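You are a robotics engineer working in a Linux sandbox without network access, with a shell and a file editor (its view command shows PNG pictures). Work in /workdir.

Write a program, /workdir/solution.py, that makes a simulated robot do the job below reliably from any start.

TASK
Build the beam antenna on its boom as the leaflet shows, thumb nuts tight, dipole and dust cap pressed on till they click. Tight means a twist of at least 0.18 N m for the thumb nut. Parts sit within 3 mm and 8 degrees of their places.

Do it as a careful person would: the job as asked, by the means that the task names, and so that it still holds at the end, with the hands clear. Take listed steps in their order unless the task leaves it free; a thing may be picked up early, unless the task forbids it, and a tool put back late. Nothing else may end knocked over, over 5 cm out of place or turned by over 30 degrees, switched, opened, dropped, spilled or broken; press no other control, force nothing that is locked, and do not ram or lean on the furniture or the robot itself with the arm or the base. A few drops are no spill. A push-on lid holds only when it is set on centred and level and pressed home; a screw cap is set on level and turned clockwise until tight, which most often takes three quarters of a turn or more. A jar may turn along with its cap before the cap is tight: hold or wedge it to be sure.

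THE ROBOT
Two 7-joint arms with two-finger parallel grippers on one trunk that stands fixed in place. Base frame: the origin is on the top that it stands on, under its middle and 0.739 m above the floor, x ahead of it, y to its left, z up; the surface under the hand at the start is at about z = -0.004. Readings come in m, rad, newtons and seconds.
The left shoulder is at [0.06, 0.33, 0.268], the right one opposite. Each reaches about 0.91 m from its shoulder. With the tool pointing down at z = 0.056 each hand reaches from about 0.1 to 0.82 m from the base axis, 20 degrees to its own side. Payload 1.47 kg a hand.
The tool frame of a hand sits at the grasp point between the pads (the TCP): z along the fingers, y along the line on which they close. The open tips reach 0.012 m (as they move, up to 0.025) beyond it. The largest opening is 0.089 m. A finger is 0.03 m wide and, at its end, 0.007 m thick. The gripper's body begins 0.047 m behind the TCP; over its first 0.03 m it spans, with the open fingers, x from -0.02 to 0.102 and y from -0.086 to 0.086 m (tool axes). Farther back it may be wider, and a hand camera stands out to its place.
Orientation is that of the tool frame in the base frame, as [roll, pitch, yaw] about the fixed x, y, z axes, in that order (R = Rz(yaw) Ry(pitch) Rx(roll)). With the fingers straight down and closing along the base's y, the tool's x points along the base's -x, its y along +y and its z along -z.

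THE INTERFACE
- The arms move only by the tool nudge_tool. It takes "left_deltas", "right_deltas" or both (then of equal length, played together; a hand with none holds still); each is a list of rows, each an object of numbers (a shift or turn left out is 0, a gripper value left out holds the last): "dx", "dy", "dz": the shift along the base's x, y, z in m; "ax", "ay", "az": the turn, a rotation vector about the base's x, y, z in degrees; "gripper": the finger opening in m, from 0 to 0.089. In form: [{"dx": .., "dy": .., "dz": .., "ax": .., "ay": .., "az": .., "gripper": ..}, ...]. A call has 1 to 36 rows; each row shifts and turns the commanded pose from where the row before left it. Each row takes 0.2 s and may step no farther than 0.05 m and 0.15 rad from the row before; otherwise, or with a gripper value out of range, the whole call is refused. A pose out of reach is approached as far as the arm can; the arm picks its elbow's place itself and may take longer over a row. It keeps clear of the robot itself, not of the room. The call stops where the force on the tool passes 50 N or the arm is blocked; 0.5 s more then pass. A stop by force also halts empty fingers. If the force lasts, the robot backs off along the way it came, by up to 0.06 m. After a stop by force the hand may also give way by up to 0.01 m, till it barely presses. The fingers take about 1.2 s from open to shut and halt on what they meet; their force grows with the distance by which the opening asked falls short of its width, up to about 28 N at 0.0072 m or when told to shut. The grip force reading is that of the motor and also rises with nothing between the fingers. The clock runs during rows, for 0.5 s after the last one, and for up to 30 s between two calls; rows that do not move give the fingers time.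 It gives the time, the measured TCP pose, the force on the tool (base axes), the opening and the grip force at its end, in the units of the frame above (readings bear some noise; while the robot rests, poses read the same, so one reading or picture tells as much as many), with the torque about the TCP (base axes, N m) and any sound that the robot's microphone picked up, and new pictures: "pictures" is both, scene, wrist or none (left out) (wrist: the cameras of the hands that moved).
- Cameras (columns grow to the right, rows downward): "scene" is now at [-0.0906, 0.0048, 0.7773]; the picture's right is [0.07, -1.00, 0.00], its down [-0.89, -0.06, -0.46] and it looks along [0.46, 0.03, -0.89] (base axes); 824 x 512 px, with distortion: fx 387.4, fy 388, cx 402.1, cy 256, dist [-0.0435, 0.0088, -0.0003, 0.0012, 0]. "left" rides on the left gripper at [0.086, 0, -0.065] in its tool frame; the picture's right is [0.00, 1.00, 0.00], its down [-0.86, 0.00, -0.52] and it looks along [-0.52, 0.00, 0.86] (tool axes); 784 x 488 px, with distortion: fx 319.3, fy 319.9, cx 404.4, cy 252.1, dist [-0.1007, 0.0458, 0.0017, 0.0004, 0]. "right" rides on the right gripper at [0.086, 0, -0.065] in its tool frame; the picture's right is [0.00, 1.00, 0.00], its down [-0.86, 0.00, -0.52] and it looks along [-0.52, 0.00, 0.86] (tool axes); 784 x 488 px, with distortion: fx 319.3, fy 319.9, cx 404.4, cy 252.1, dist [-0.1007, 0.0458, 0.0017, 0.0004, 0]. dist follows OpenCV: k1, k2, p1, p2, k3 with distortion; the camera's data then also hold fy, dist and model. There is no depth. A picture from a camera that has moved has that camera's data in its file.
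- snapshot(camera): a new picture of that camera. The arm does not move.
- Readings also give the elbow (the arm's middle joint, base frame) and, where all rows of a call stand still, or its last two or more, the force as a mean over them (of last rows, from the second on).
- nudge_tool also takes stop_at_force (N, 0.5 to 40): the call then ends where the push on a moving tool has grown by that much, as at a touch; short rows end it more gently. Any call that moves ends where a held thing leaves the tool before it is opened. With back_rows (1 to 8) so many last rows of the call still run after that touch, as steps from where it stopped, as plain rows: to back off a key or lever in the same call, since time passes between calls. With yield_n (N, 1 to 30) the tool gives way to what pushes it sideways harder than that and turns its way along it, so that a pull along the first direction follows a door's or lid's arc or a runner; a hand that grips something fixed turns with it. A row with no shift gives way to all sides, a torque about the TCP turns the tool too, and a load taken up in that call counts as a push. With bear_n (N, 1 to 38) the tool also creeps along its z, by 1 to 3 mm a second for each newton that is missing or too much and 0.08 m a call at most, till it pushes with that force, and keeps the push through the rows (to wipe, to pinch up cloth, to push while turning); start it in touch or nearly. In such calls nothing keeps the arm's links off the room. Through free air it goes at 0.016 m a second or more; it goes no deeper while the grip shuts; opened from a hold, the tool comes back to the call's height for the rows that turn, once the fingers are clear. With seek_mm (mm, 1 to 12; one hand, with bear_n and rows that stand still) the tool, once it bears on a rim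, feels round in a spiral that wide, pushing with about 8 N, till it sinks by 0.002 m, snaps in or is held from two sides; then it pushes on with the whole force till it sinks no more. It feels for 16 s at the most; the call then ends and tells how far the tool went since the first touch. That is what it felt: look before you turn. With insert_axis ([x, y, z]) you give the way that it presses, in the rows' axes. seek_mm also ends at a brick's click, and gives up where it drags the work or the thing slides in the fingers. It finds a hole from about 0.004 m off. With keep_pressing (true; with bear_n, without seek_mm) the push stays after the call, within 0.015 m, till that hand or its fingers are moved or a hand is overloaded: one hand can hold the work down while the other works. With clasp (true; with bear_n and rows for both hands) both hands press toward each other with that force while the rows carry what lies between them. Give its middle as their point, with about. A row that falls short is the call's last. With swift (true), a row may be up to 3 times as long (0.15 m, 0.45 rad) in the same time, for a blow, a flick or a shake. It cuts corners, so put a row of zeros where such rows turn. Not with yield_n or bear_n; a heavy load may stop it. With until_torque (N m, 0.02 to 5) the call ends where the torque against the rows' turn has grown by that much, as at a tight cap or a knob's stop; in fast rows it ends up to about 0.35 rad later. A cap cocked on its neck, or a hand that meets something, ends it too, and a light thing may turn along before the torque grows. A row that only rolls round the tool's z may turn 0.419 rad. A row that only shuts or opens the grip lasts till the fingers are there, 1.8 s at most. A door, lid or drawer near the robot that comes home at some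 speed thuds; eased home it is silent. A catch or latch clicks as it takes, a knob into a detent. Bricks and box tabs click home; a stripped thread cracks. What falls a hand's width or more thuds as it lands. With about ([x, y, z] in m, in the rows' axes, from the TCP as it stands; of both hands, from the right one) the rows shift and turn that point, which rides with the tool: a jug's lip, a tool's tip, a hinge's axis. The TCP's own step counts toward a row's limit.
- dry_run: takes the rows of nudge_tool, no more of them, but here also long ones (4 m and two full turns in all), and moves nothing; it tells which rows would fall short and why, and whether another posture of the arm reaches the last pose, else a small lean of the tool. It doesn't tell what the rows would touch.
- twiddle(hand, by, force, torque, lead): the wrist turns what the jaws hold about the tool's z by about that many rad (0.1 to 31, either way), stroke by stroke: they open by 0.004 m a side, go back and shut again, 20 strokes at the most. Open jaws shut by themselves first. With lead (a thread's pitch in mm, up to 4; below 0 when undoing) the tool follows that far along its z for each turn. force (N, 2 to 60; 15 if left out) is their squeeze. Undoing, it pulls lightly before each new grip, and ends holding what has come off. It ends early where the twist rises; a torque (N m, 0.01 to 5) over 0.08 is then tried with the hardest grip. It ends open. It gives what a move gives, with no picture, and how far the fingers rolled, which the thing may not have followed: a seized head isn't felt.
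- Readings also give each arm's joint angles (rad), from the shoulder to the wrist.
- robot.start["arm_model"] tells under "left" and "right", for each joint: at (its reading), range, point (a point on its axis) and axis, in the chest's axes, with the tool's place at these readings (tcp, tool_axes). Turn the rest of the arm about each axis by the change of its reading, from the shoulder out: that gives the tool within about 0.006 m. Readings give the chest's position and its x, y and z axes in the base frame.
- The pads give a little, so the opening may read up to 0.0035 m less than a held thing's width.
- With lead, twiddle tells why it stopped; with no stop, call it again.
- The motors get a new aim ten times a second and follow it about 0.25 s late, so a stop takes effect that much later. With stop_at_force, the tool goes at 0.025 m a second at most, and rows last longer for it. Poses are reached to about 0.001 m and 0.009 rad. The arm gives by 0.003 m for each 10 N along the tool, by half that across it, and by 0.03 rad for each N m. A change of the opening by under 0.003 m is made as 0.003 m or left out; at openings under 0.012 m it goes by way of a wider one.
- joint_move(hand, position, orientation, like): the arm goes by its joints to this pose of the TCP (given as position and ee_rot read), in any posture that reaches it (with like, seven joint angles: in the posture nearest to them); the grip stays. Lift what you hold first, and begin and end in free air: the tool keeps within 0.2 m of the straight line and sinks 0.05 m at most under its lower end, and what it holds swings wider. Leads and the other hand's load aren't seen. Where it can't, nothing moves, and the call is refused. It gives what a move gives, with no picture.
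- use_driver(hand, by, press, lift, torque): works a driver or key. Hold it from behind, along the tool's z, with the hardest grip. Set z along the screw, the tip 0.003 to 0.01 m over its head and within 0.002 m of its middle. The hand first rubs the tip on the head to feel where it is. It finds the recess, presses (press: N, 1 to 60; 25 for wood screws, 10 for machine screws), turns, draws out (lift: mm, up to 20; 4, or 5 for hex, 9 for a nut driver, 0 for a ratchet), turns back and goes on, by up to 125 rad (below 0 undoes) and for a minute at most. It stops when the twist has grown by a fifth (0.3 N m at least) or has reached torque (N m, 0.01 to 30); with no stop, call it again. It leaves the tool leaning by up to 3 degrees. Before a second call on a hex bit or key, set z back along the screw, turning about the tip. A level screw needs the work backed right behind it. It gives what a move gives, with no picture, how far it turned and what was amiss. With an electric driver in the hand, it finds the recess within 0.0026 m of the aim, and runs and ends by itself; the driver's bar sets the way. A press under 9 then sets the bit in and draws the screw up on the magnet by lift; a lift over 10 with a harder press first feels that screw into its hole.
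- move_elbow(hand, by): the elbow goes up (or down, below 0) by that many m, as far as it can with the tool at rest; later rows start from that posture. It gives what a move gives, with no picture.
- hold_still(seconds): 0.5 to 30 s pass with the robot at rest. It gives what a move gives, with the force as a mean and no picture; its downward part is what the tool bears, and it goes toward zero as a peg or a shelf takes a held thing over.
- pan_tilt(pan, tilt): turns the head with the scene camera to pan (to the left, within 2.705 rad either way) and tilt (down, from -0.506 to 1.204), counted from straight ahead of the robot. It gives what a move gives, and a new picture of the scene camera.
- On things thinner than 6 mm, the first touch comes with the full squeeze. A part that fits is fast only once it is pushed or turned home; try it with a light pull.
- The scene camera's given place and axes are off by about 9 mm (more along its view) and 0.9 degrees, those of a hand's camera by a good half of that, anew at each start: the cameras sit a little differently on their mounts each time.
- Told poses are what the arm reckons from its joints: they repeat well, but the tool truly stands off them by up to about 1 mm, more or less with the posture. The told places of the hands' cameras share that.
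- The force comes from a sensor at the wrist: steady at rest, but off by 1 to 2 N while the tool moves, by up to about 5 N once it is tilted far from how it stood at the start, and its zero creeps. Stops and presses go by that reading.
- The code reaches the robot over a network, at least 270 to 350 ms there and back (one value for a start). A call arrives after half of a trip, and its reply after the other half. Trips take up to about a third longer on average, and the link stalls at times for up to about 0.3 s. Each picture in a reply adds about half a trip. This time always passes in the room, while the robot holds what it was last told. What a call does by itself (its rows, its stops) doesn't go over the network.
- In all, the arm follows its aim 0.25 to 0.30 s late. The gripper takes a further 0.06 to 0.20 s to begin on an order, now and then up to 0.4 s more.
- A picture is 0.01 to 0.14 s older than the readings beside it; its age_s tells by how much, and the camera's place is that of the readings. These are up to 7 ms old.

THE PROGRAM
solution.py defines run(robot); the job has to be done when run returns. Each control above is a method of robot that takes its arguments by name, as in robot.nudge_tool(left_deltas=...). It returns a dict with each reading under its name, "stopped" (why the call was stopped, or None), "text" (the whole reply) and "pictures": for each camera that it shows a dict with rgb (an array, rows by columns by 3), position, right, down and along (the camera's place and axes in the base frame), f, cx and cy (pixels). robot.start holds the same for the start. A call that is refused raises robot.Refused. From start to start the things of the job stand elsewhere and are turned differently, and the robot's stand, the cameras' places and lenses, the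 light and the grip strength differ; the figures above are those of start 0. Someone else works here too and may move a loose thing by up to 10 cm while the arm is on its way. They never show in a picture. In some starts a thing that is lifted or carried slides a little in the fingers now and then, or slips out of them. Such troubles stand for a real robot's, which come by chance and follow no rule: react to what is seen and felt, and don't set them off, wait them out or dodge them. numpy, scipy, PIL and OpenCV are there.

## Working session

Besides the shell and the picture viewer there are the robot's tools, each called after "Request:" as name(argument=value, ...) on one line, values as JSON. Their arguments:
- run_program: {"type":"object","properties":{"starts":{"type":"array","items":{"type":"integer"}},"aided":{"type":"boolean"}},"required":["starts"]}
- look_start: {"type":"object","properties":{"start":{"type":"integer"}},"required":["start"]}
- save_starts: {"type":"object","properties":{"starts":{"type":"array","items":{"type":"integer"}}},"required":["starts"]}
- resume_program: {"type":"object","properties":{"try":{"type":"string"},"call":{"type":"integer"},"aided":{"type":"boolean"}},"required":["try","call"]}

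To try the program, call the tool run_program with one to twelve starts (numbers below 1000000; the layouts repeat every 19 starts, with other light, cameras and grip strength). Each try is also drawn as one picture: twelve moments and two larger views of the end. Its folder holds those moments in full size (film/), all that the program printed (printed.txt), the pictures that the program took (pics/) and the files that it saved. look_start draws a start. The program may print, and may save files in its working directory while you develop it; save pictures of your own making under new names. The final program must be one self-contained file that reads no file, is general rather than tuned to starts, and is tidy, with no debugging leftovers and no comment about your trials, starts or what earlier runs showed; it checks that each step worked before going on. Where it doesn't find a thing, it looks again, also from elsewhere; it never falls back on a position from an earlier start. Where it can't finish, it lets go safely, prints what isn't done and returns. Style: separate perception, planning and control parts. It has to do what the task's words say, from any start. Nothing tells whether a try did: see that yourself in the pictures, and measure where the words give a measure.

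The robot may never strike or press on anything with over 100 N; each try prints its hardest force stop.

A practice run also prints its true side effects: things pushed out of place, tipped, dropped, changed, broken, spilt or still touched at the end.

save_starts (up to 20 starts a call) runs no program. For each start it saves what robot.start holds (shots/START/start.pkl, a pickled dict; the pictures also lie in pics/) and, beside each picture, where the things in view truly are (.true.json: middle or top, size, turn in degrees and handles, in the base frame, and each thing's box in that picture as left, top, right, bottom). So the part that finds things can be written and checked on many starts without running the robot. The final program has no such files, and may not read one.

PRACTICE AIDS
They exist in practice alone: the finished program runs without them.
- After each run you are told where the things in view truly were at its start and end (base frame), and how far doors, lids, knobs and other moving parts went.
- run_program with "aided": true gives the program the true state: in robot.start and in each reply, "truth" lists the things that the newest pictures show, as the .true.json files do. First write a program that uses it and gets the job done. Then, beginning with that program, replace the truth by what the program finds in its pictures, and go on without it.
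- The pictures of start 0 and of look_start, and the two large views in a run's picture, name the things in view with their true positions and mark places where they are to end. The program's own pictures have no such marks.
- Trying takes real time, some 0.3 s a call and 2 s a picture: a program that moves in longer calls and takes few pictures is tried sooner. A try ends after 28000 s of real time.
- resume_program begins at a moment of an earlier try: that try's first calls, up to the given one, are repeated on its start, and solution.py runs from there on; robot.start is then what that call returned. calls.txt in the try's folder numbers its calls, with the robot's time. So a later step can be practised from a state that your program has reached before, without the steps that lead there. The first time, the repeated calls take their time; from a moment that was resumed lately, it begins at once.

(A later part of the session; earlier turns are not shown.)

```bash
cd /workdir && cat src/c_view.py src/d_find.py
```

```text
# ======================================================================
# Perception
# ======================================================================

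class View:
    """A picture and its camera. mount is how the camera truly sits, from where it is told to be."""

    def __init__(self, picture, mount=np.eye(4)):
        self.rgb = cv2.GaussianBlur(np.asarray(picture["rgb"], np.float32), (0, 0), 0.7)
        axes = np.stack([picture["right"], picture["down"], picture["along"]], 1)
        self.told = pose(picture["position"], turn(turn_vector(axes)))
        self.pose = self.told @ mount
        self.focal = np.array([picture["f"], picture.get("fy", picture["f"])])
        self.centre = np.array([picture["cx"], picture["cy"]])
        self.dist = np.asarray(picture.get("dist", np.zeros(5)), float)
        self.blocked = np.zeros(self.rgb.shape[:2], np.uint8)

    @property
    def eye(self):
        return self.pose[:3, 3]

    def _distort(self, xy):
        k1, k2, p1, p2, k3 = self.dist
        x, y = xy[..., 0], xy[..., 1]
        r2 = np.minimum(x * x + y * y, 3.0)
        gain = 1 + r2 * (k1 + r2 * (k2 + r2 * k3))
        return np.stack([x * gain + 2 * p1 * x * y + p2 * (r2 + 2 * x * x),
                         y * gain + 2 * p2 * x * y + p1 * (r2 + 2 * y * y)], -1)

    def project(self, points):
        seen = (np.asarray(points) - self.eye) @ self.pose[:3, :3]
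        xy = np.clip(seen[..., :2] / np.maximum(seen[..., 2:], 0.005), -8, 8)
        return self._distort(xy) * self.focal + self.centre

    def ray(self, pixels):
        goal = (np.asarray(pixels, float) - self.centre) / self.focal
        xy = goal.copy()
        for _ in range(12):
            xy += 0.8 * (goal - self._distort(xy))
        return unit(np.concatenate([xy, np.ones_like(xy[..., :1])], -1)) @ self.pose[:3, :3].T

    def on_level(self, pixels, height):
        """Where the pixels' rays reach that height."""
        ray = self.ray(pixels)
        return self.eye + ray * (height - self.eye[2]) / np.minimum(ray[..., 2:], -1e-3)

    def shows(self, pixels, margin=3):
        """Which pixels lie in the picture and are not covered."""
        size = np.array(self.blocked.shape[::-1])
        inside = ((pixels >= margin) & (pixels < size - 1 - margin)).all(-1)
        at = np.clip(np.round(pixels), 0, size - 1).astype(int)
        return inside & (self.blocked[at[..., 1], at[..., 0]] == 0)

    def sample(self, pixels, image=None):
        pixels = np.asarray(pixels, np.float32)
        return cv2.remap(self.rgb if image is None else image, pixels[..., 0], pixels[..., 1],
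                         cv2.INTER_LINEAR, borderMode=cv2.BORDER_REPLICATE)

    def silhouette(self, pieces, place, grow=0):
        """Mask of the pixels that convex pieces cover."""
        mask = np.zeros_like(self.blocked)
        for piece in pieces:
            points = apply(place, piece)
            points = points[unit(points - self.eye) @ self.pose[:3, 2] > 0.15]
            if len(points) < 3:
                continue
            rim = cv2.convexHull(np.round(16 * self.project(points)).astype(np.int32))
            cv2.fillConvexPoly(mask, rim, 1, shift=4)
            if grow:
                cv2.polylines(mask, [rim], True, 1, 2 * grow, shift=4)
        return mask

    def cover(self, middles, radii):
        """Marks what lies behind these balls as covered."""
        rings = [rod(m, m + MM * unit(m - self.eye), 1.15 * r, 10) for m, r in zip(middles, radii) if r > 0.01]
        self.blocked |= self.silhouette(rings, np.eye(4))


class Edges:
    """A shape's outline in one view, and how far from it the picture has matching edges."""

    def __init__(self, view, shape, place, reach):
        index, out = shape.outline(place, view.eye)
        points = apply(place, shape.points[index])
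        pixels = view.project(points)
        keep = view.shows(pixels)
        index, out, self.points, self.pixels = index[keep], out[keep], points[keep], pixels[keep]
        slopes = np.stack([view.project(self.points + 1e-4 * d) - self.pixels for d in (X, Y, Z)], 2) / 1e-4
        along = np.einsum("nij,nj->ni", slopes, shape.along[index] @ place[:3, :3].T)
        away = np.einsum("nij,nj->ni", slopes, out @ place[:3, :3].T)
        self.normal = unit(along[:, ::-1] * [1, -1])
        self.normal *= np.sign((self.normal * away).sum(1))[:, None]
        self.slope = np.einsum("ni,nij->nj", self.normal, slopes)
        self.miss, self.strength = np.zeros((2, len(index)))
        if len(index):
            self._search(view, shape.tint[index], reach)

    def _search(self, view, tint, reach):
        offsets = np.arange(-2 * reach - 2, 2 * reach + 3) / 2
        colours = view.sample(self.pixels[:, None] + offsets[:, None] * self.normal[:, None])
        profile = np.einsum("nsc,nc->ns", colours, tint)
        fall, offsets = profile[:, :-2] - profile[:, 2:], offsets[1:-1]
        peaks = (fall[:, 1:-1] >= fall[:, :-2]) & (fall[:, 1:-1] > fall[:, 2:])
        merit = peaks * np.sqrt(np.maximum(fall[:, 1:-1], 0)) / (1 + (offsets[1:-1] / reach) ** 2)
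        best, rows = merit.argmax(1) + 1, np.arange(len(fall))
        before, top, after = fall[rows, best - 1], fall[rows, best], fall[rows, best + 1]
        self.miss = offsets[best] + np.clip(0.25 * (after - before) / np.maximum(2 * top - before - after, 1e-6), -0.25, 0.25)
        self.strength = np.clip((merit.max(1) ** 2 - 2.0) / 6.0, 0, 1)

    def weights(self, reach):
        return self.strength / (1 + (self.miss / (0.35 * reach)) ** 2) / (0.5 * reach) ** 2

    def by_step(self, frame):
        """How the outline moves for a small step of all its points in the axes of frame."""
        axes = frame[:3, :3]
        return np.c_[self.slope @ axes, np.cross(self.points - frame[:3, 3], self.slope) @ axes]


def leeway(shifts, turns, axes=np.eye(3)):
    """Stiffness of a guess that may be off by so many mm along, and degrees about, the axes."""
    spread = np.r_[np.broadcast_to(shifts, 3) * MM, np.broadcast_to(turns, 3) * DEG]
    both = np.kron(np.eye(2), axes)
    return both / spread ** 2 @ both.T


def fit_pose(views, shape, guess, stiffness, reaches=(8, 8, 5, 5, 3, 3, 2, 2)):
    """Moves a shape from the guess onto its edges in the views, searching so many pixels in each round."""
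    place = guess
    for reach in reaches:
        normal, push = stiffness.copy(), -stiffness @ step_between(guess, place)
        for view in views:
            edges = Edges(view, shape, place, reach)
            slope = edges.by_step(place)
            weighted = slope.T * edges.weights(reach)
            normal += weighted @ slope
            push += weighted @ edges.miss
        place = stepped(place, np.linalg.solve(normal, push))
    return place


def edge_votes(views, shape, place):
    found = [Edges(view, shape, place, 3) for view in views]
    return np.concatenate([e.strength * np.exp(-(e.miss / 1.5) ** 2) for e in found])


def support(views, shape, place):
    """The share of a shape's outline that the views bear out."""
    votes = edge_votes(views, shape, place)
    return votes.sum() / (len(votes) + 3)


def scan(view, shape, middle, spans, step, turn_span, turn_step):
    """Tries a grid of level shifts and turns around a pose; gives the best pose and its merit up to 1."""
    shifts = np.array(list(itertools.product(*[np.arange(-s, s + step / 2, step) for s in spans], [0])))
    best, best_merit = middle, -np.inf
    for angle in np.arange(-turn_span, turn_span + turn_step / 2, turn_step):
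        place = pose(middle[:3, 3], turn(angle * Z) @ middle[:3, :3])
        index, out = shape.outline(place, view.eye)
        some = slice(None, None, max(1, len(index) // 60))
        points, out = apply(place, shape.points[index[some]]), 0.8 * step * out[some] @ place[:3, :3].T
        inner, outer = view.project(points - out + shifts[:, None]), view.project(points + out + shifts[:, None])
        contrast = ((view.sample(inner) - view.sample(outer)) * shape.tint[index[some]]).sum(2)
        merits = (np.tanh(contrast / 20) * view.shows(inner)).mean(1)
        if merits.max() > best_merit:
            best, best_merit = shifted(place, shifts[merits.argmax()]), merits.max()
    return best, best_merit


def calibrate(views, tools, opening, boom):
    """Finds a hand camera's true mount, and the boom, from views of the boom and of the hand's own fingers."""
    fingers = Shape(finger_pieces(opening))
    mount = np.eye(4)
    boom = level = levelled(boom)
    stiffness = np.zeros((12, 12))
    stiffness[:6, :6], stiffness[6:, 6:] = leeway((4, 4, 10), 0.5), leeway(30, (0.02, 0.02, 5))
    rounds = [(reach, False) for reach in (30, 20, 12, 8, 4)] + [(reach, True) for reach in (14, 14, 10, 7, 5, 3, 3, 2, 2)]
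    for reach, with_boom in rounds:
        normal = stiffness.copy()
        push = -stiffness @ np.r_[step_between(np.eye(4), mount), step_between(level, boom)]
        for view, tool in zip(views, tools):
            view.pose = view.told @ mount
            view.blocked[:] = 0
            edges = Edges(view, fingers, tool, min(reach, 3) if with_boom else reach)
            terms = [(edges, np.c_[-edges.by_step(view.pose), np.zeros((len(edges.miss), 6))], 0.3)]
            if with_boom:
                view.blocked = view.silhouette(fingers.pieces, tool, 6)
                edges = Edges(view, BOOM, boom, reach)
                terms.append((edges, np.c_[-edges.by_step(view.pose), edges.by_step(boom)], 1.0))
            for edges, slope, share in terms:
                weighted = slope.T * edges.weights(reach) * share
                normal += weighted @ slope
                push += weighted @ edges.miss
        step = np.linalg.solve(normal, push)
        mount, boom = stepped(mount, step[:6]), stepped(boom, step[6:])
    for view in views:
        view.pose = view.told @ mount
    return mount, boom


def brush(size):
    return cv2.getStructuringElement(cv2.MORPH_ELLIPSE, (size, size))


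def ring(radius):
    return cv2.circle(np.zeros((2 * radius + 1,) * 2, np.uint8), (radius, radius), radius, 1)


class TopView:
    """A view redrawn from straight above, with only what lies in the open."""

    CELL = 1.5 * MM

    def __init__(self, view, bench):
        self.view, self.level = view, bench.level
        self.frame = bench.frame @ pose([bench.X_RANGE[0], bench.Y_RANGE[0], 12 * MM])
        x, y = np.meshgrid(*[np.arange(0, high - low, self.CELL) for low, high in (bench.X_RANGE, bench.Y_RANGE)])
        points = apply(self.frame, np.stack([x, y, 0 * x], -1))
        pixels = view.project(points)
        steep = unit(view.eye - points)[..., 2] > 0.42
        furniture, dark, foot = [view.sample(pixels, mask) > 0 for mask in bench.masks(view)]
        self.open = view.shows(pixels) & steep & ~furniture
        self.bare, self.foot = self.open & ~dark, self.open & foot
        colours = view.sample(pixels)
        self.relative = colours / self._usual(colours[self.bare])
        grey = self.relative.mean(-1)
        ground = cv2.medianBlur(np.where(self.bare, np.clip(100 * grey, 60, 255), 100).astype(np.uint8), 55) / 100
        self.shade = grey / np.where(self.foot, self._usual(grey[self.foot]), ground)
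        self.coloured = self.relative.max(-1) > 1.45 * self.relative.min(-1) + 0.08

    @staticmethod
    def _usual(values):
        return np.maximum(np.median(values, 0), 0.01) if len(values) else 1.0

    def mask(self, colour):
        """Which cells have a part's colour, taken against the bench's own."""
        r, g, b = np.moveaxis(self.relative, -1, 0)
        if colour == "black":
            return (self.shade < 0.72) & ~self.coloured & (self.bare | self.foot)
        if colour == "white":
            return (self.shade > 1.25) & ~self.coloured & (g > 1.05)
        if colour == "brass":
            around = cv2.erode(self.shade, ring(5))
            glinting = (around > 1.15) & (around > self.shade + 0.3) & (cv2.erode(g, ring(5)) > 1.1)
            return (((g > 1.3 * b) & (r > 0.95 * g) & (r < 1.5 * g) & (r > 0.8) & (b > 0.22 * r))
                    | (cv2.dilate(glinting.astype(np.uint8), brush(15)) > 0))
        if colour == "orange":
            return (r > 1.6 * g) & (g > 1.2 * b) & (r > 0.6)
        if colour == "red":
            return (r > 2.6 * g) & (g < 1.5 * b + 0.08) & (r > 0.5)
        if colour == "gold":
            return (g > 2.2 * b) & (r > g) & (r < 1.8 * g) & (r > 0.8)
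        if colour == "green":
            return (g > 1.6 * r) & (g > 1.3 * b) & (g > 0.4)
        return (b > 1.8 * r) & (b > 1.3 * g) & (b > 0.5)

    def sees(self, point):
        """Whether a part at this place would show."""
        cell = apply(inverse(self.frame), self.view.on_level(self.view.project(point), self.frame[2, 3]))
        cells = cell[:2] / self.CELL + np.array([[(0, 0), (9, 0), (-9, 0), (0, 9), (0, -9)]])
        return self.view.sample(cells, self.bare.astype(np.uint8)).all()

    def spots(self, kind):
        """Patches that may be such a part: a level pose with y along the patch, and how well it suits, up to 1."""
        mask = (self.mask(kind.colour) & self.open).astype(np.uint8)
        slim = kind in ELEMENTS or kind is NUTS
        if kind is DIPOLES:
            plug = cv2.dilate((self.mask("brass") & self.open).astype(np.uint8), brush(9))
            mask |= plug & cv2.morphologyEx(mask, cv2.MORPH_CLOSE, brush(21))
        else:
            mask = cv2.morphologyEx(mask, cv2.MORPH_CLOSE, brush(13 if kind is CAPS else 7))
        solid = cv2.morphologyEx(mask, cv2.MORPH_OPEN, brush(3 if slim else 9))
        size = np.sort(np.ptp(kind.shape.pieces[0], axis=0))
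        usual = 1.25 * size[1] * size[2] / self.CELL ** 2
        count, _, stats, middles = cv2.connectedComponentsWithStats(solid)
        found = []
        for share, middle in zip(stats[1:, cv2.CC_STAT_AREA] / usual, middles[1:]):
            if not 0.2 < share < 3:
                continue
            angle, suits = self._longest_line(mask, middle) if kind.long else (0, self._plain_around(middle))
            suits = suits ** 3 * min(1.0, 1.5 * share, 1.7 / share) ** 2
            if middle[0] > mask.shape[1] - 0.07 / self.CELL:
                suits *= 0.2
            if suits > 0.03:
                place = self.frame @ pose([*middle * self.CELL, 0], turn((angle - np.pi / 2) * Z))
                place[:3, 3] = self.view.on_level(self.view.project(place[:3, 3]), self.level + (24 if kind.long else 10) * MM)
                found.append((place, suits))
        return found

    def _plain_around(self, middle):
        cells = middle + rod(np.zeros(3), Z, 0.025 / self.CELL)[None, :24, :2]
        return 1 - 0.6 * min(1.0, 2 * self.view.sample(cells, (self.coloured & self.open).astype(np.float32)).mean())

    def _longest_line(self, mask, middle):
        angles = np.arange(0, np.pi, 2 * DEG)
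        steps = np.arange(-0.07, 0.07, self.CELL) / self.CELL
        lines = middle + steps[:, None] * np.c_[np.cos(angles), np.sin(angles)][:, None]
        filled = self.view.sample(lines, cv2.dilate(mask, brush(13)).astype(np.float32)).mean(1)
        smooth = sum((9 - abs(k)) * np.roll(filled, k) for k in range(-8, 9))
        return angles[smooth.argmax()], filled.max()


def meeting_point(views, points, near):
    """Where the lines of sight to the points come closest to each other."""
    normal, push = 0.003 * np.eye(3), 0.003 * near
    for view, point in zip(views, points):
        sight = unit(point - view.eye)
        across = np.eye(3) - np.outer(sight, sight)
        normal, push = normal + across, push + across @ point
    return np.linalg.solve(normal, push)


def identify(views, kind, spot, bench):
    """The pose of the part near a spot, whichever way it lies, and how well the views bear it out."""
    def evidence(place):
        adrift = abs(bench.height_over(apply(place, kind.shape.corners)).min())
        edges = (edge_votes(views, kind.shape, place) - np.interp(adrift / MM, (1.5, 3.5), (0.4, 0.5))).sum()
        return edges + sum(plug_votes(view, place) for view in views if kind is DIPOLES)

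    place = max((fit_resting(views, kind, spot, rest) for rest in kind.rests), key=evidence)
    if kind in ELEMENTS and place[2, 2] < 0:
        place = place @ pose(axes=turn(np.pi * Y))
    return place, support(views, kind.shape, place)


def plug_votes(view, place):
    """How clearly brass shows where a dipole in this pose has its plug; below zero where it should but does not."""
    points = np.mgrid[-5:6:2.5, -9:10:3, -18:-11:3].reshape(3, -1).T * MM
    in_sight = DIPOLE.crossings(apply(inverse(place), view.eye), points).argmin(1) == DIPOLE.materials.index("brass")
    pixels = view.project(apply(place, points))
    white = view.sample(view.project(apply(place, [[15 * MM * Y, -15 * MM * Y]])))[0].max(0)
    _, green, blue = ((view.sample(pixels[None])[0] + 5) / (white + 5)).T
    votes = np.clip((green / blue - 1.08) / 0.12, 0, 1) * (green > 0.45) - 0.15
    return np.clip(votes[in_sight & view.shows(pixels)].sum(), -10, 20)


def fit_resting(views, kind, spot, rest):
    """The best pose of a part near a spot, if it lies in about this way."""
    upright = abs(rest[2, 2]) > 0.999
    if kind.long or (upright and not kind.spins):
        angles = [0]
    else:
        angles = range(0, 180 if upright else 360, 30 if kind.spins else 45)
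    slides = range(-36, 37, 9) if kind in ELEMENTS else (0,)
    tried = []
    for angle, slide, rise in itertools.product(angles, slides, (0, 4, -4) if len(angles) * len(slides) < 7 else (0,)):
        guess = spot @ pose(np.array([0, slide, rise]) * MM, turn(angle * DEG * Z) @ rest)
        tried.append(fit_pose(views, kind.shape, guess, leeway(6, (1, 1, 15), guess[:3, :3].T), (12, 9, 6, 4)))
    tried.sort(key=lambda place: -support(views, kind.shape, place))
    place, _ = best_fit(views, kind.shape, tried[:3], leeway(4, 8), (7, 5, 4, 3, 3, 2, 2))
    jogs = [shifted(place, 2.5 * MM * d) for d in (0 * Z, Z, -Z, X, -X, Y, -Y)]
    place, _ = best_fit(views, kind.shape, jogs, leeway(3, 5), (4, 3, 3, 2, 2))
    return refine(views, kind.shape, place)


def refine(views, shape, place):
    """A last fit of a lying part, which is taken to lie flat unless the views clearly say otherwise."""
    free, merit = best_fit(views, shape, [place], leeway(2, 4), (4, 3, 2, 2))
    flat = levelled(free)
    tilt = length(step_between(free, flat)[3:])
    flat, flat_merit = best_fit(views, shape, [flat], leeway(2, (0.02, 0.02, 4), flat[:3, :3].T), (3, 2, 2))
    return flat if flat_merit > merit - (0.15 if tilt < 10 * DEG else 0) else free


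def best_fit(views, shape, guesses, stiffness, reaches):
    """Of the fits from several guesses the one that the views bear out best, and how well."""
    places = [fit_pose(views, shape, guess, stiffness, reaches) for guess in guesses]
    merits = [support(views, shape, place) for place in places]
    return places[np.argmax(merits)], max(merits)


def find_in_hand(view, shape, tool, held):
    """A part's pose between the jaws, and how well the view bears it out; a slide has to show clearly."""
    axes = held[:3, :3].T
    place, merit = best_fit([view], shape, [tool @ held], leeway(0.1, 0.1, axes), (3, 2, 2))
    sight = unit(place[:3, 3] - view.eye)
    guesses = [tool @ shifted(held, np.array([x, 0, z]) * MM) for x in (-8, -4, 0, 4, 8) for z in (-3, 0, 3)]
    for swing, gain in ((0.2, 0.05), (5, 0.2)):
        slid, slid_merit = best_fit([view], shape, guesses, leeway((3, 0.1, 3), (0.1, swing, 0.1), axes), (6, 5, 4, 3, 2, 2))
        moved = slid[:3, 3] - apply(tool, held[:3, 3])
        change = length([length(np.cross(moved, sight)) / MM, moved @ sight / (3.5 * MM),
                         angle_between(slid[:3, 2], place[:3, 2]) / (4 * DEG)])
        if slid_merit > merit + gain and change > 1:
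            place, merit = slid, slid_merit
        if merit > 0.5:
            break
    return inverse(tool) @ place, merit
```

```bash
cd /workdir && cat src/d_scene.py src/e_arm.py src/f_seats.py src/g_control.py
```

```text
def find_boom(view):
    """The boom ahead of the robot, from the head camera; None if it does not show."""
    ahead = pose([0.35, 0, -4 * MM], turn(-np.pi / 2 * Z))
    boom, merit = scan(view, BOOM, ahead, (0.15, 0.3), 8 * MM, 27 * DEG, 3 * DEG)
    return fit_pose([view], BOOM, boom, leeway((10, 10, 1), (0.1, 0.1, 3)), (5, 3, 2, 2)) if merit > 0.45 else None


def level_on_boom(view, boom):
    """Corrects the head camera's pose so that it sees the boom where it is known to be."""
    seen, _ = scan(view, BOOM, boom, (0.048, 0.048), 4 * MM, 3 * DEG, 1.5 * DEG)
    seen = fit_pose([view], BOOM, seen, leeway(10, (0.3, 0.3, 2)), (4, 3, 2, 2))
    view.pose = boom @ inverse(seen) @ view.pose


def find_flat(view, shape, around, spans):
    """A large thing that stands level on the bench near a pose."""
    place, _ = scan(view, shape, around, spans, 6 * MM, 15 * DEG, 2.5 * DEG)
    return fit_pose([view], shape, place, leeway((6, 6, 0.1), (0.01, 0.01, 3)), (4, 3, 2))


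def follow_boom(views, boom, span):
    """The boom after it may have been shifted by up to the span."""
    guesses = [boom]
    for view in views if span else ():
        rough, _ = scan(view, BOOM, boom, (span, span), 6 * MM, 20 * DEG, 2 * DEG)
        guesses.append(scan(view, BOOM, rough, (8 * MM, 8 * MM), 2 * MM, 2 * DEG, DEG)[0])
    return best_fit(views, BOOM, guesses, leeway((3, 3, 0.05), (0.01, 0.01, 1)), (10, 7, 4, 3, 2, 2))


def find_rack(views, around):
    """The wooden rack for the long parts, near a pose, and how well the views bear it out."""
    guesses = [scan(view, RACK, around, (0.18, 0.1), 5 * MM, 33 * DEG, 3 * DEG)[0] for view in views]
    return best_fit(views, RACK, guesses, leeway((6, 6, 0.1), (0.01, 0.01, 3)), (8, 6, 4, 3, 2))


# ======================================================================
# Planning
# ======================================================================

def chain(a, b, radius, count):
    """Balls (x, y, z, radius in mm) in a row from a to b."""
    return [[*p, radius] for p in np.linspace(a, b, count)]


# Balls that fill each link of the right arm with all joints at zero, from its shoulder.
LINK_BALLS = (
    chain((0, 0, -245), (0, 0, 0), 48, 10),
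    chain((0, 30, 0), (0, 90, 0), 52, 3),
    chain((0, 90, 45), (0, 75, 125), 42, 3) + chain((0, 35, 130), (0, 0, 150), 48, 2),
    chain((0, 0, 195), (52, 0, 293), 47, 4),
    chain((52, -45, 293), (52, -85, 293), 46, 2) + chain((35, -80, 335), (-25, -55, 410), 38, 3)
    + chain((-25, -10, 420), (-25, 0, 460), 42, 2),
    chain((-25, 0, 490), (-25, 0, 545), 40, 3) + chain((-25, 40, 570), (-25, 65, 635), 36, 3),
    chain((-25, 5, 635), (-101, 0, 625), 44, 3) + chain((-101, 0, 660), (-101, 0, 720), 41, 3),
)


def hand_balls(opening):
    """Balls that fill the gripper, in the tool's axes; the fingers' come last."""
    half, tip = opening / MM / 2, tip_reach(opening) / MM
    balls = chain((0, -14, -122), (0, 14, -122), 38, 2) + chain((0, -24, -95), (0, 24, -95), 30, 3)
    balls += chain((0, -30, -68), (0, 30, -68), 22, 3) + chain((-48, 0, -112), (-48, 0, -92), 20, 2)
    balls += chain((19, -30, -64), (19, 30, -64), 11, 5) + chain((-16, -30, -64), (-16, 30, -64), 11, 5)
    balls += [[91, 0, -73, 20], [65, 0, -90, 12], [45, 0, -102, 12]]
    for side in (1, -1):
        balls += [[0, side * (half + 28), tip - 72, 14], [0, side * (half + 13), tip - 55, 18],
                  [0, side * (half / 2 + 42), tip / 2 - 85, 12]]
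    for side in (1, -1):
        balls += chain((0, side * (half + 7), tip - 14), (0, side * (half + 7), tip - 36), 7, 3)
        for back in (3.5, 15, 30):
            balls += chain((-12, side * (half + 3.5), tip - back), (12, side * (half + 3.5), tip - back), 3.5, 3)
        balls += [[x, side * (half + y), tip - 1, 1] for x in (-14, 14) for y in (1, 6.5)]
    return np.array(balls) * MM


FINGER_BALLS = 32


class Arm:
    """Kinematics of one arm, for many postures at once."""

    def __init__(self, model, chest):
        self.axes = unit(model["axis"])
        self.points = np.array(model["point"]) + chest
        self.tool = pose(np.array(model["tcp"]) + chest, turn(turn_vector(np.array(model["tool_axes"]).T)))
        self.low, self.high = np.array(model["range"]).T
        links = self.links(-np.array(model["at"]))[0]
        self.points = np.array([apply(link, p) for link, p in zip(links, self.points)])
        self.axes = np.array([link[:3, :3] @ a for link, a in zip(links, self.axes)])
        self.tool = links[7] @ self.tool
        self.shoulder = self.points[0]

    def links(self, postures):
        """How the base and the seven links have moved from the zero posture."""
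        postures = np.atleast_2d(postures)
        moves = np.tile(np.eye(4), (len(postures), 8, 1, 1))
        turns = turn((postures[..., None] * self.axes).reshape(-1, 3)).reshape(-1, 7, 3, 3)
        moves[:, 1:, :3, :3] = turns
        moves[:, 1:, :3, 3] = self.points - np.einsum("njab,jb->nja", turns, self.points)
        for i in range(2, 8):
            moves[:, i] = moves[:, i - 1] @ moves[:, i]
        return moves

    def tools(self, postures):
        return self.links(postures)[:, 7] @ self.tool

    def balls(self, postures, on_tool):
        """Middles, radii and link numbers of the arm's balls and of those that ride on the tool."""
        links = self.links(postures)
        frames = [links[:, i] @ pose(self.shoulder) for i in range(7)] + [links[:, 7] @ self.tool]
        mirror = np.array([1, -np.sign(self.shoulder[1]), 1, 1])
        groups = [mirror * group * MM for group in LINK_BALLS] + [on_tool]
        middles = [g[:, :3] @ f[:, :3, :3].transpose(0, 2, 1) + f[:, None, :3, 3] for f, g in zip(frames, groups)]
        return (np.concatenate(middles, 1), np.concatenate(groups)[:, 3],
                np.repeat(np.arange(8), [len(g) for g in groups]))

    def solve(self, goals, seeds, rounds=20):
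        """Postures near the seeds, with joint 3 kept, for the tool poses; and which of them get there."""
        postures, free = np.array(seeds, float, ndmin=2), [0, 1, 3, 4, 5, 6]
        goals = np.broadcast_to(goals, (len(postures), 4, 4))
        for _ in range(rounds):
            links = self.links(postures)
            tools = links[:, 7] @ self.tool
            twist = turn_vector(goals[:, :3, :3] @ tools[:, :3, :3].transpose(0, 2, 1))
            error = np.c_[goals[:, :3, 3] - tools[:, :3, 3], 0.3 * twist]
            axes = np.einsum("njab,jb->nja", links[:, :7, :3, :3], self.axes)
            points = np.einsum("njab,jb->nja", links[:, :7, :3, :3], self.points) + links[:, :7, :3, 3]
            slopes = np.concatenate([np.cross(axes, tools[:, None, :3, 3] - points), 0.3 * axes], 2)[:, free]
            step = np.linalg.solve(slopes @ slopes.transpose(0, 2, 1) + 2e-5 * np.eye(6), slopes @ error[..., None])[..., 0]
            postures[:, free] += step / np.maximum(1, np.abs(step).max(1, keepdims=True) / 0.6)
        middle = (self.low + self.high) / 2
        postures = middle + wrap(postures - middle)
        return postures, (length(error) < 0.3 * MM) & (self.room(postures) > 0.02)

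    def room(self, postures):
        """How far the joints are from their ends."""
        return np.minimum(postures - self.low, self.high - postures).min(-1)

    def reach(self, goals, swivels):
        """Elbow-up postures for the tool poses, with joint 3 at the swivels."""
        wrists = goals[:, :3, 3] - 0.2 * goals[:, :3, 2] - self.shoulder
        seeds = np.tile([0, 0, 0, 2.3, 0, 0.85, 0], (len(goals), 1))
        seeds[:, 0] = heading(wrists.T) * self.axes[0, 2] - swivels
        seeds[:, 2] = swivels
        seen = np.einsum("nab,na->nb", self.tools(seeds)[:, :3, :3], goals[:, :3, 0])
        seeds[:, 6] = heading(seen.T) * (self.axes[6] @ self.tool[:3, 2])
        return self.solve(goals, seeds)


class Seat:
    """Where a part belongs, in the boom's axes.

    Measured up from there, entry is where the part first meets its mate, and rest is where it may be let go.
    """

    def __init__(self, kind, along, height, entry, rest):
        self.kind, self.place = kind, pose(np.array([along, 0, height]) * MM)
        self.entry, self.rest = entry * MM, rest * MM
        self.name = f"{kind.name} {along + 194} mm from the red end"


SEATS = ([Seat(SADDLES, x, 73.7, 26, 6) for x in STUD_PLACES]
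         + [Seat(kind, x, 84, 16, 5) for kind, x in zip(ELEMENTS, STUD_PLACES)]
         + [Seat(NUTS, x, 95, 8, 6) for x in STUD_PLACES]
         + [Seat(DIPOLES, SOCKET_PLACE, 95, 9, 2), Seat(CAPS, SOCKET_PLACE, 111.9, 9.6, 1)])


class HoleSearch:
    """Keeps the odds of where a hole lies, as level offsets of the tool from its first aim."""

    def __init__(self, sight):
        self.spots = np.mgrid[-22:23, -22:23].reshape(2, -1).T * 0.2 * MM
        self.aims = np.mgrid[-4:5, -4:5].reshape(2, -1).T * MM
        along = self.spots @ unit(sight[:2])
        self.odds = (1 + (length(self.spots) ** 2 - 0.6 * along ** 2) / (1.2 * MM) ** 2) ** -2.5

    def missed(self, aim, at, push):
        """The part stood up at this offset; on a bevel, the push points toward the hole."""
        toward = self.spots - at
        far = length(toward)
        slant = np.clip(length(push[:2]) / push[2] - 0.35, 0, 0.4) / 0.4
        self.odds *= np.where(far < 0.7 * MM, 0.03, np.where(far < 1.1 * MM, 0.5, 1))
        self.odds *= np.where(length(self.spots - aim) < 0.6 * MM, 0.5, 1)
        self.odds *= 1 + 12 * slant * (far < 1.8 * MM) * (unit(toward) @ unit(push[:2]) > 0.5)

    def next_aim(self):
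        return self.aims[((length(self.aims[:, None] - self.spots) < 0.8 * MM) @ self.odds).argmax()]


# ======================================================================
# Control
# ======================================================================

WIDE_OPEN = 0.089


class Trouble(Exception):
    """A step did not work out; it may be tried again."""


class Link:
    """The line to the robot, which keeps its newest readings and the sounds that it has heard."""

    def __init__(self, robot):
        self.robot, self.readings, self.sounds = robot, dict(robot.start), ""

    def call(self, name, **arguments):
        try:
            reply = getattr(self.robot, name)(**arguments)
        except self.robot.Refused as refusal:
            raise Trouble(f"{name} was refused: {refusal}") from refusal
        self.readings.update(reply)
        self.sounds += str(reply.get("heard", ""))
        return reply

    def picture(self, camera):
        return self.call("snapshot", camera=camera)["pictures"][camera]


class Hand:
    """One arm with its gripper and camera."""

    def __init__(self, link, side):
        self.link, self.side = link, side
        self.arm = Arm(link.readings["arm_model"][side], np.array(link.readings["chest position"]))
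        self.told_camera = inverse(self.pose) @ View(link.readings["pictures"][side]).told
        self.mount = np.eye(4)
        self.other = self.bench = self.boom = None
        self.kind = self.held = self.width = None
        self.setbacks = 0

    def read(self, name):
        return np.array(self.link.readings[f"{self.side}_{name}"], float)

    @property
    def pose(self):
        return pose(self.read("position"), Rotation.from_euler("xyz", self.read("ee_rot")).as_matrix())

    @property
    def posture(self):
        return self.read("joint angles")

    @property
    def opening(self):
        return float(self.read("opening"))

    @property
    def camera(self):
        return self.told_camera @ self.mount

    @property
    def part(self):
        """Where the held part is."""
        return self.pose @ self.held

    def has_lost_part(self):
        return self.kind is not None and self.opening < max(self.width - 5 * MM, 0.3 * self.width)

    def holds_by_end(self):
        """Whether the jaws lie on the flat faces of a long part."""
        return self.kind.long and abs(self.held[1, 2]) > 0.5

    def holds_from_below(self):
        return angle_between(self.held[:3, 2], -Z) > FROM_BELOW

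    def holds_well(self):
        """Whether the part is held from above, and by more than its rim."""
        top = self.kind.shape.pieces[0][:, 2].max()
        depth = tip_reach(self.width) - apply(self.held, top * Z)[2]
        return angle_between(self.held[:3, 2], -Z) < 38 * DEG and depth > 0.4 * (top - self.kind.tips)

    def load_balls(self):
        if self.kind is None:
            return np.zeros((0, 4))
        points = self.kind.shape.points
        points = apply(self.held, points[::len(points) // 40])
        return np.c_[points, np.zeros(len(points))]

    def balls(self, posture=None, with_fingers=True):
        on_tool = hand_balls(self.opening)
        on_tool = np.r_[on_tool, self.load_balls()] if with_fingers else on_tool[:-FINGER_BALLS]
        middles, radii, _ = self.arm.balls(self.posture if posture is None else posture, on_tool)
        return middles[0], radii

    def planner(self, opening=None, other_balls=None):
        """For the hand as it is, or for the empty hand with that opening."""
        load = self.load_balls()[:None if opening is None else 0]
        return Planner(self.arm, self.bench, self.posture, self.opening if opening is None else opening,
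                       load, other_balls or self.other.balls(), self.setbacks)

    def view(self, depth=np.inf):
        """A picture from the resting hand, with the robot's own parts up to that depth marked as covered."""
        self.link.call("hold_still", seconds=0.5)
        view = View(self.link.picture(self.side), self.mount)
        fingers = [corners * MM for corners, _ in finger_pieces(self.opening)]
        view.blocked = view.silhouette(fingers, self.pose, 4)
        middles, radii = self.balls()
        view.cover(middles[:18], radii[:18])
        middles, radii = self.other.balls()
        view.cover(middles, radii * (length(middles - view.eye) < depth))
        return view

    def nudge(self, rows, **options):
        return self.link.call("nudge_tool", **{self.side + "_deltas": rows}, **options)

    @staticmethod
    def rows(shift, twist=np.zeros(3), step=0.02):
        count = int(min(32, max(1, np.ceil(length(shift) / step), np.ceil(length(twist) / 0.1))))
        values = np.r_[shift, np.asarray(twist) / DEG] / count
        return [dict(zip(("dx", "dy", "dz", "ax", "ay", "az"), values.tolist()))] * count

    def offset(self, goal):
        now = self.pose
        return goal[:3, 3] - now[:3, 3], turn_vector(goal[:3, :3] @ now[:3, :3].T)

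    def move(self, goal, step=0.02, **options):
        """Straight to a pose of the tool."""
        return self.nudge(self.rows(*self.offset(goal), step), **options)

    def shift(self, by, step=0.02, **options):
        return self.nudge(self.rows(by, step=step), **options)

    def settle(self, goal):
        """To a nearby pose, as closely as the arm's steps of a millimetre and half a degree allow."""
        for _ in range(4):
            shift, twist = self.offset(goal)
            if np.abs(shift).max() < 0.62 * MM and np.abs(twist).max() < 0.4 * DEG:
                return
            self.nudge(self.rows(np.round(shift / MM) * MM, np.round(2 * twist / DEG) * DEG / 2, 0.01) + [{}] * 2)

    def feel(self, shift=np.zeros(3)):
        """Makes a small slow shift and gives the force on the tool at rest after it."""
        self.nudge(self.rows(shift, step=2 * MM) + [{}] * 2)
        return self.read("mean force")

    def ease(self, free, push, allowed=2.5):
        """Gives way to a sideways push; free is the force reading out of touch. Gives the push that is left."""
        for _ in range(3):
            if length(push[:2]) < allowed:
                break
            push = self.feel(np.round(0.9 * unit(push * [1, 1, 0])) * MM) - free
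        return push

    def approach(self, goal):
        """Straight to a pose, giving up at a touch."""
        stopped = self.move(goal, 5 * MM, stop_at_force=6)["stopped"]
        if stopped:
            raise Trouble(f"the {self.side} hand stopped: {stopped}")
        self.settle(goal)

    def grip(self, opening):
        return self.nudge([{"gripper": float(np.clip(opening, 0, WIDE_OPEN))}])

    def release(self, opening):
        self.grip(opening)
        self.kind = self.held = self.width = None

    def travel(self, goals):
        """By the joints to the first of these postures that has a clear way."""
        for room, goal in itertools.product((0.025, 0.014, 0.006, 0.07), goals[:3]):
            if np.abs(goal - self.posture).max() < 0.003:
                return
            way = self.planner().way(goal, room)
            if way is not None and all(self._joint_move(posture) for posture in way):
                return
        raise Trouble(f"the {self.side} arm has no clear way")

    def _joint_move(self, posture, splits=2):
        """Whether the arm got there; a move that is refused is tried again in halves."""
        tool = self.arm.tools(posture)[0]
        try:
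            reply = self.link.call("joint_move", hand=self.side, position=tool[:3, 3].tolist(), like=posture.tolist(),
                                   orientation=Rotation.from_matrix(tool[:3, :3]).as_euler("xyz").tolist())
        except Trouble:
            halves = (self.posture + posture) / 2, posture
            return splits > 0 and all(self._joint_move(half, splits - 1) for half in halves)
        if reply["stopped"]:
            raise Trouble(f"the {self.side} arm stopped: {reply['stopped']}")
        return True

    def parked(self):
        """A posture out to the arm's own side, clear of the work."""
        return np.array([np.sign(self.arm.shoulder[1]) * self.arm.axes[0, 2] * 0.9, -0.7, 0, 2.4, 0, 1.44, 0])

    def park(self):
        if np.abs(self.parked() - self.posture)[:6].max() > 0.15:
            self.travel([np.r_[self.parked()[:6], np.clip(self.posture[6], -1.5, 1.5)]])
```

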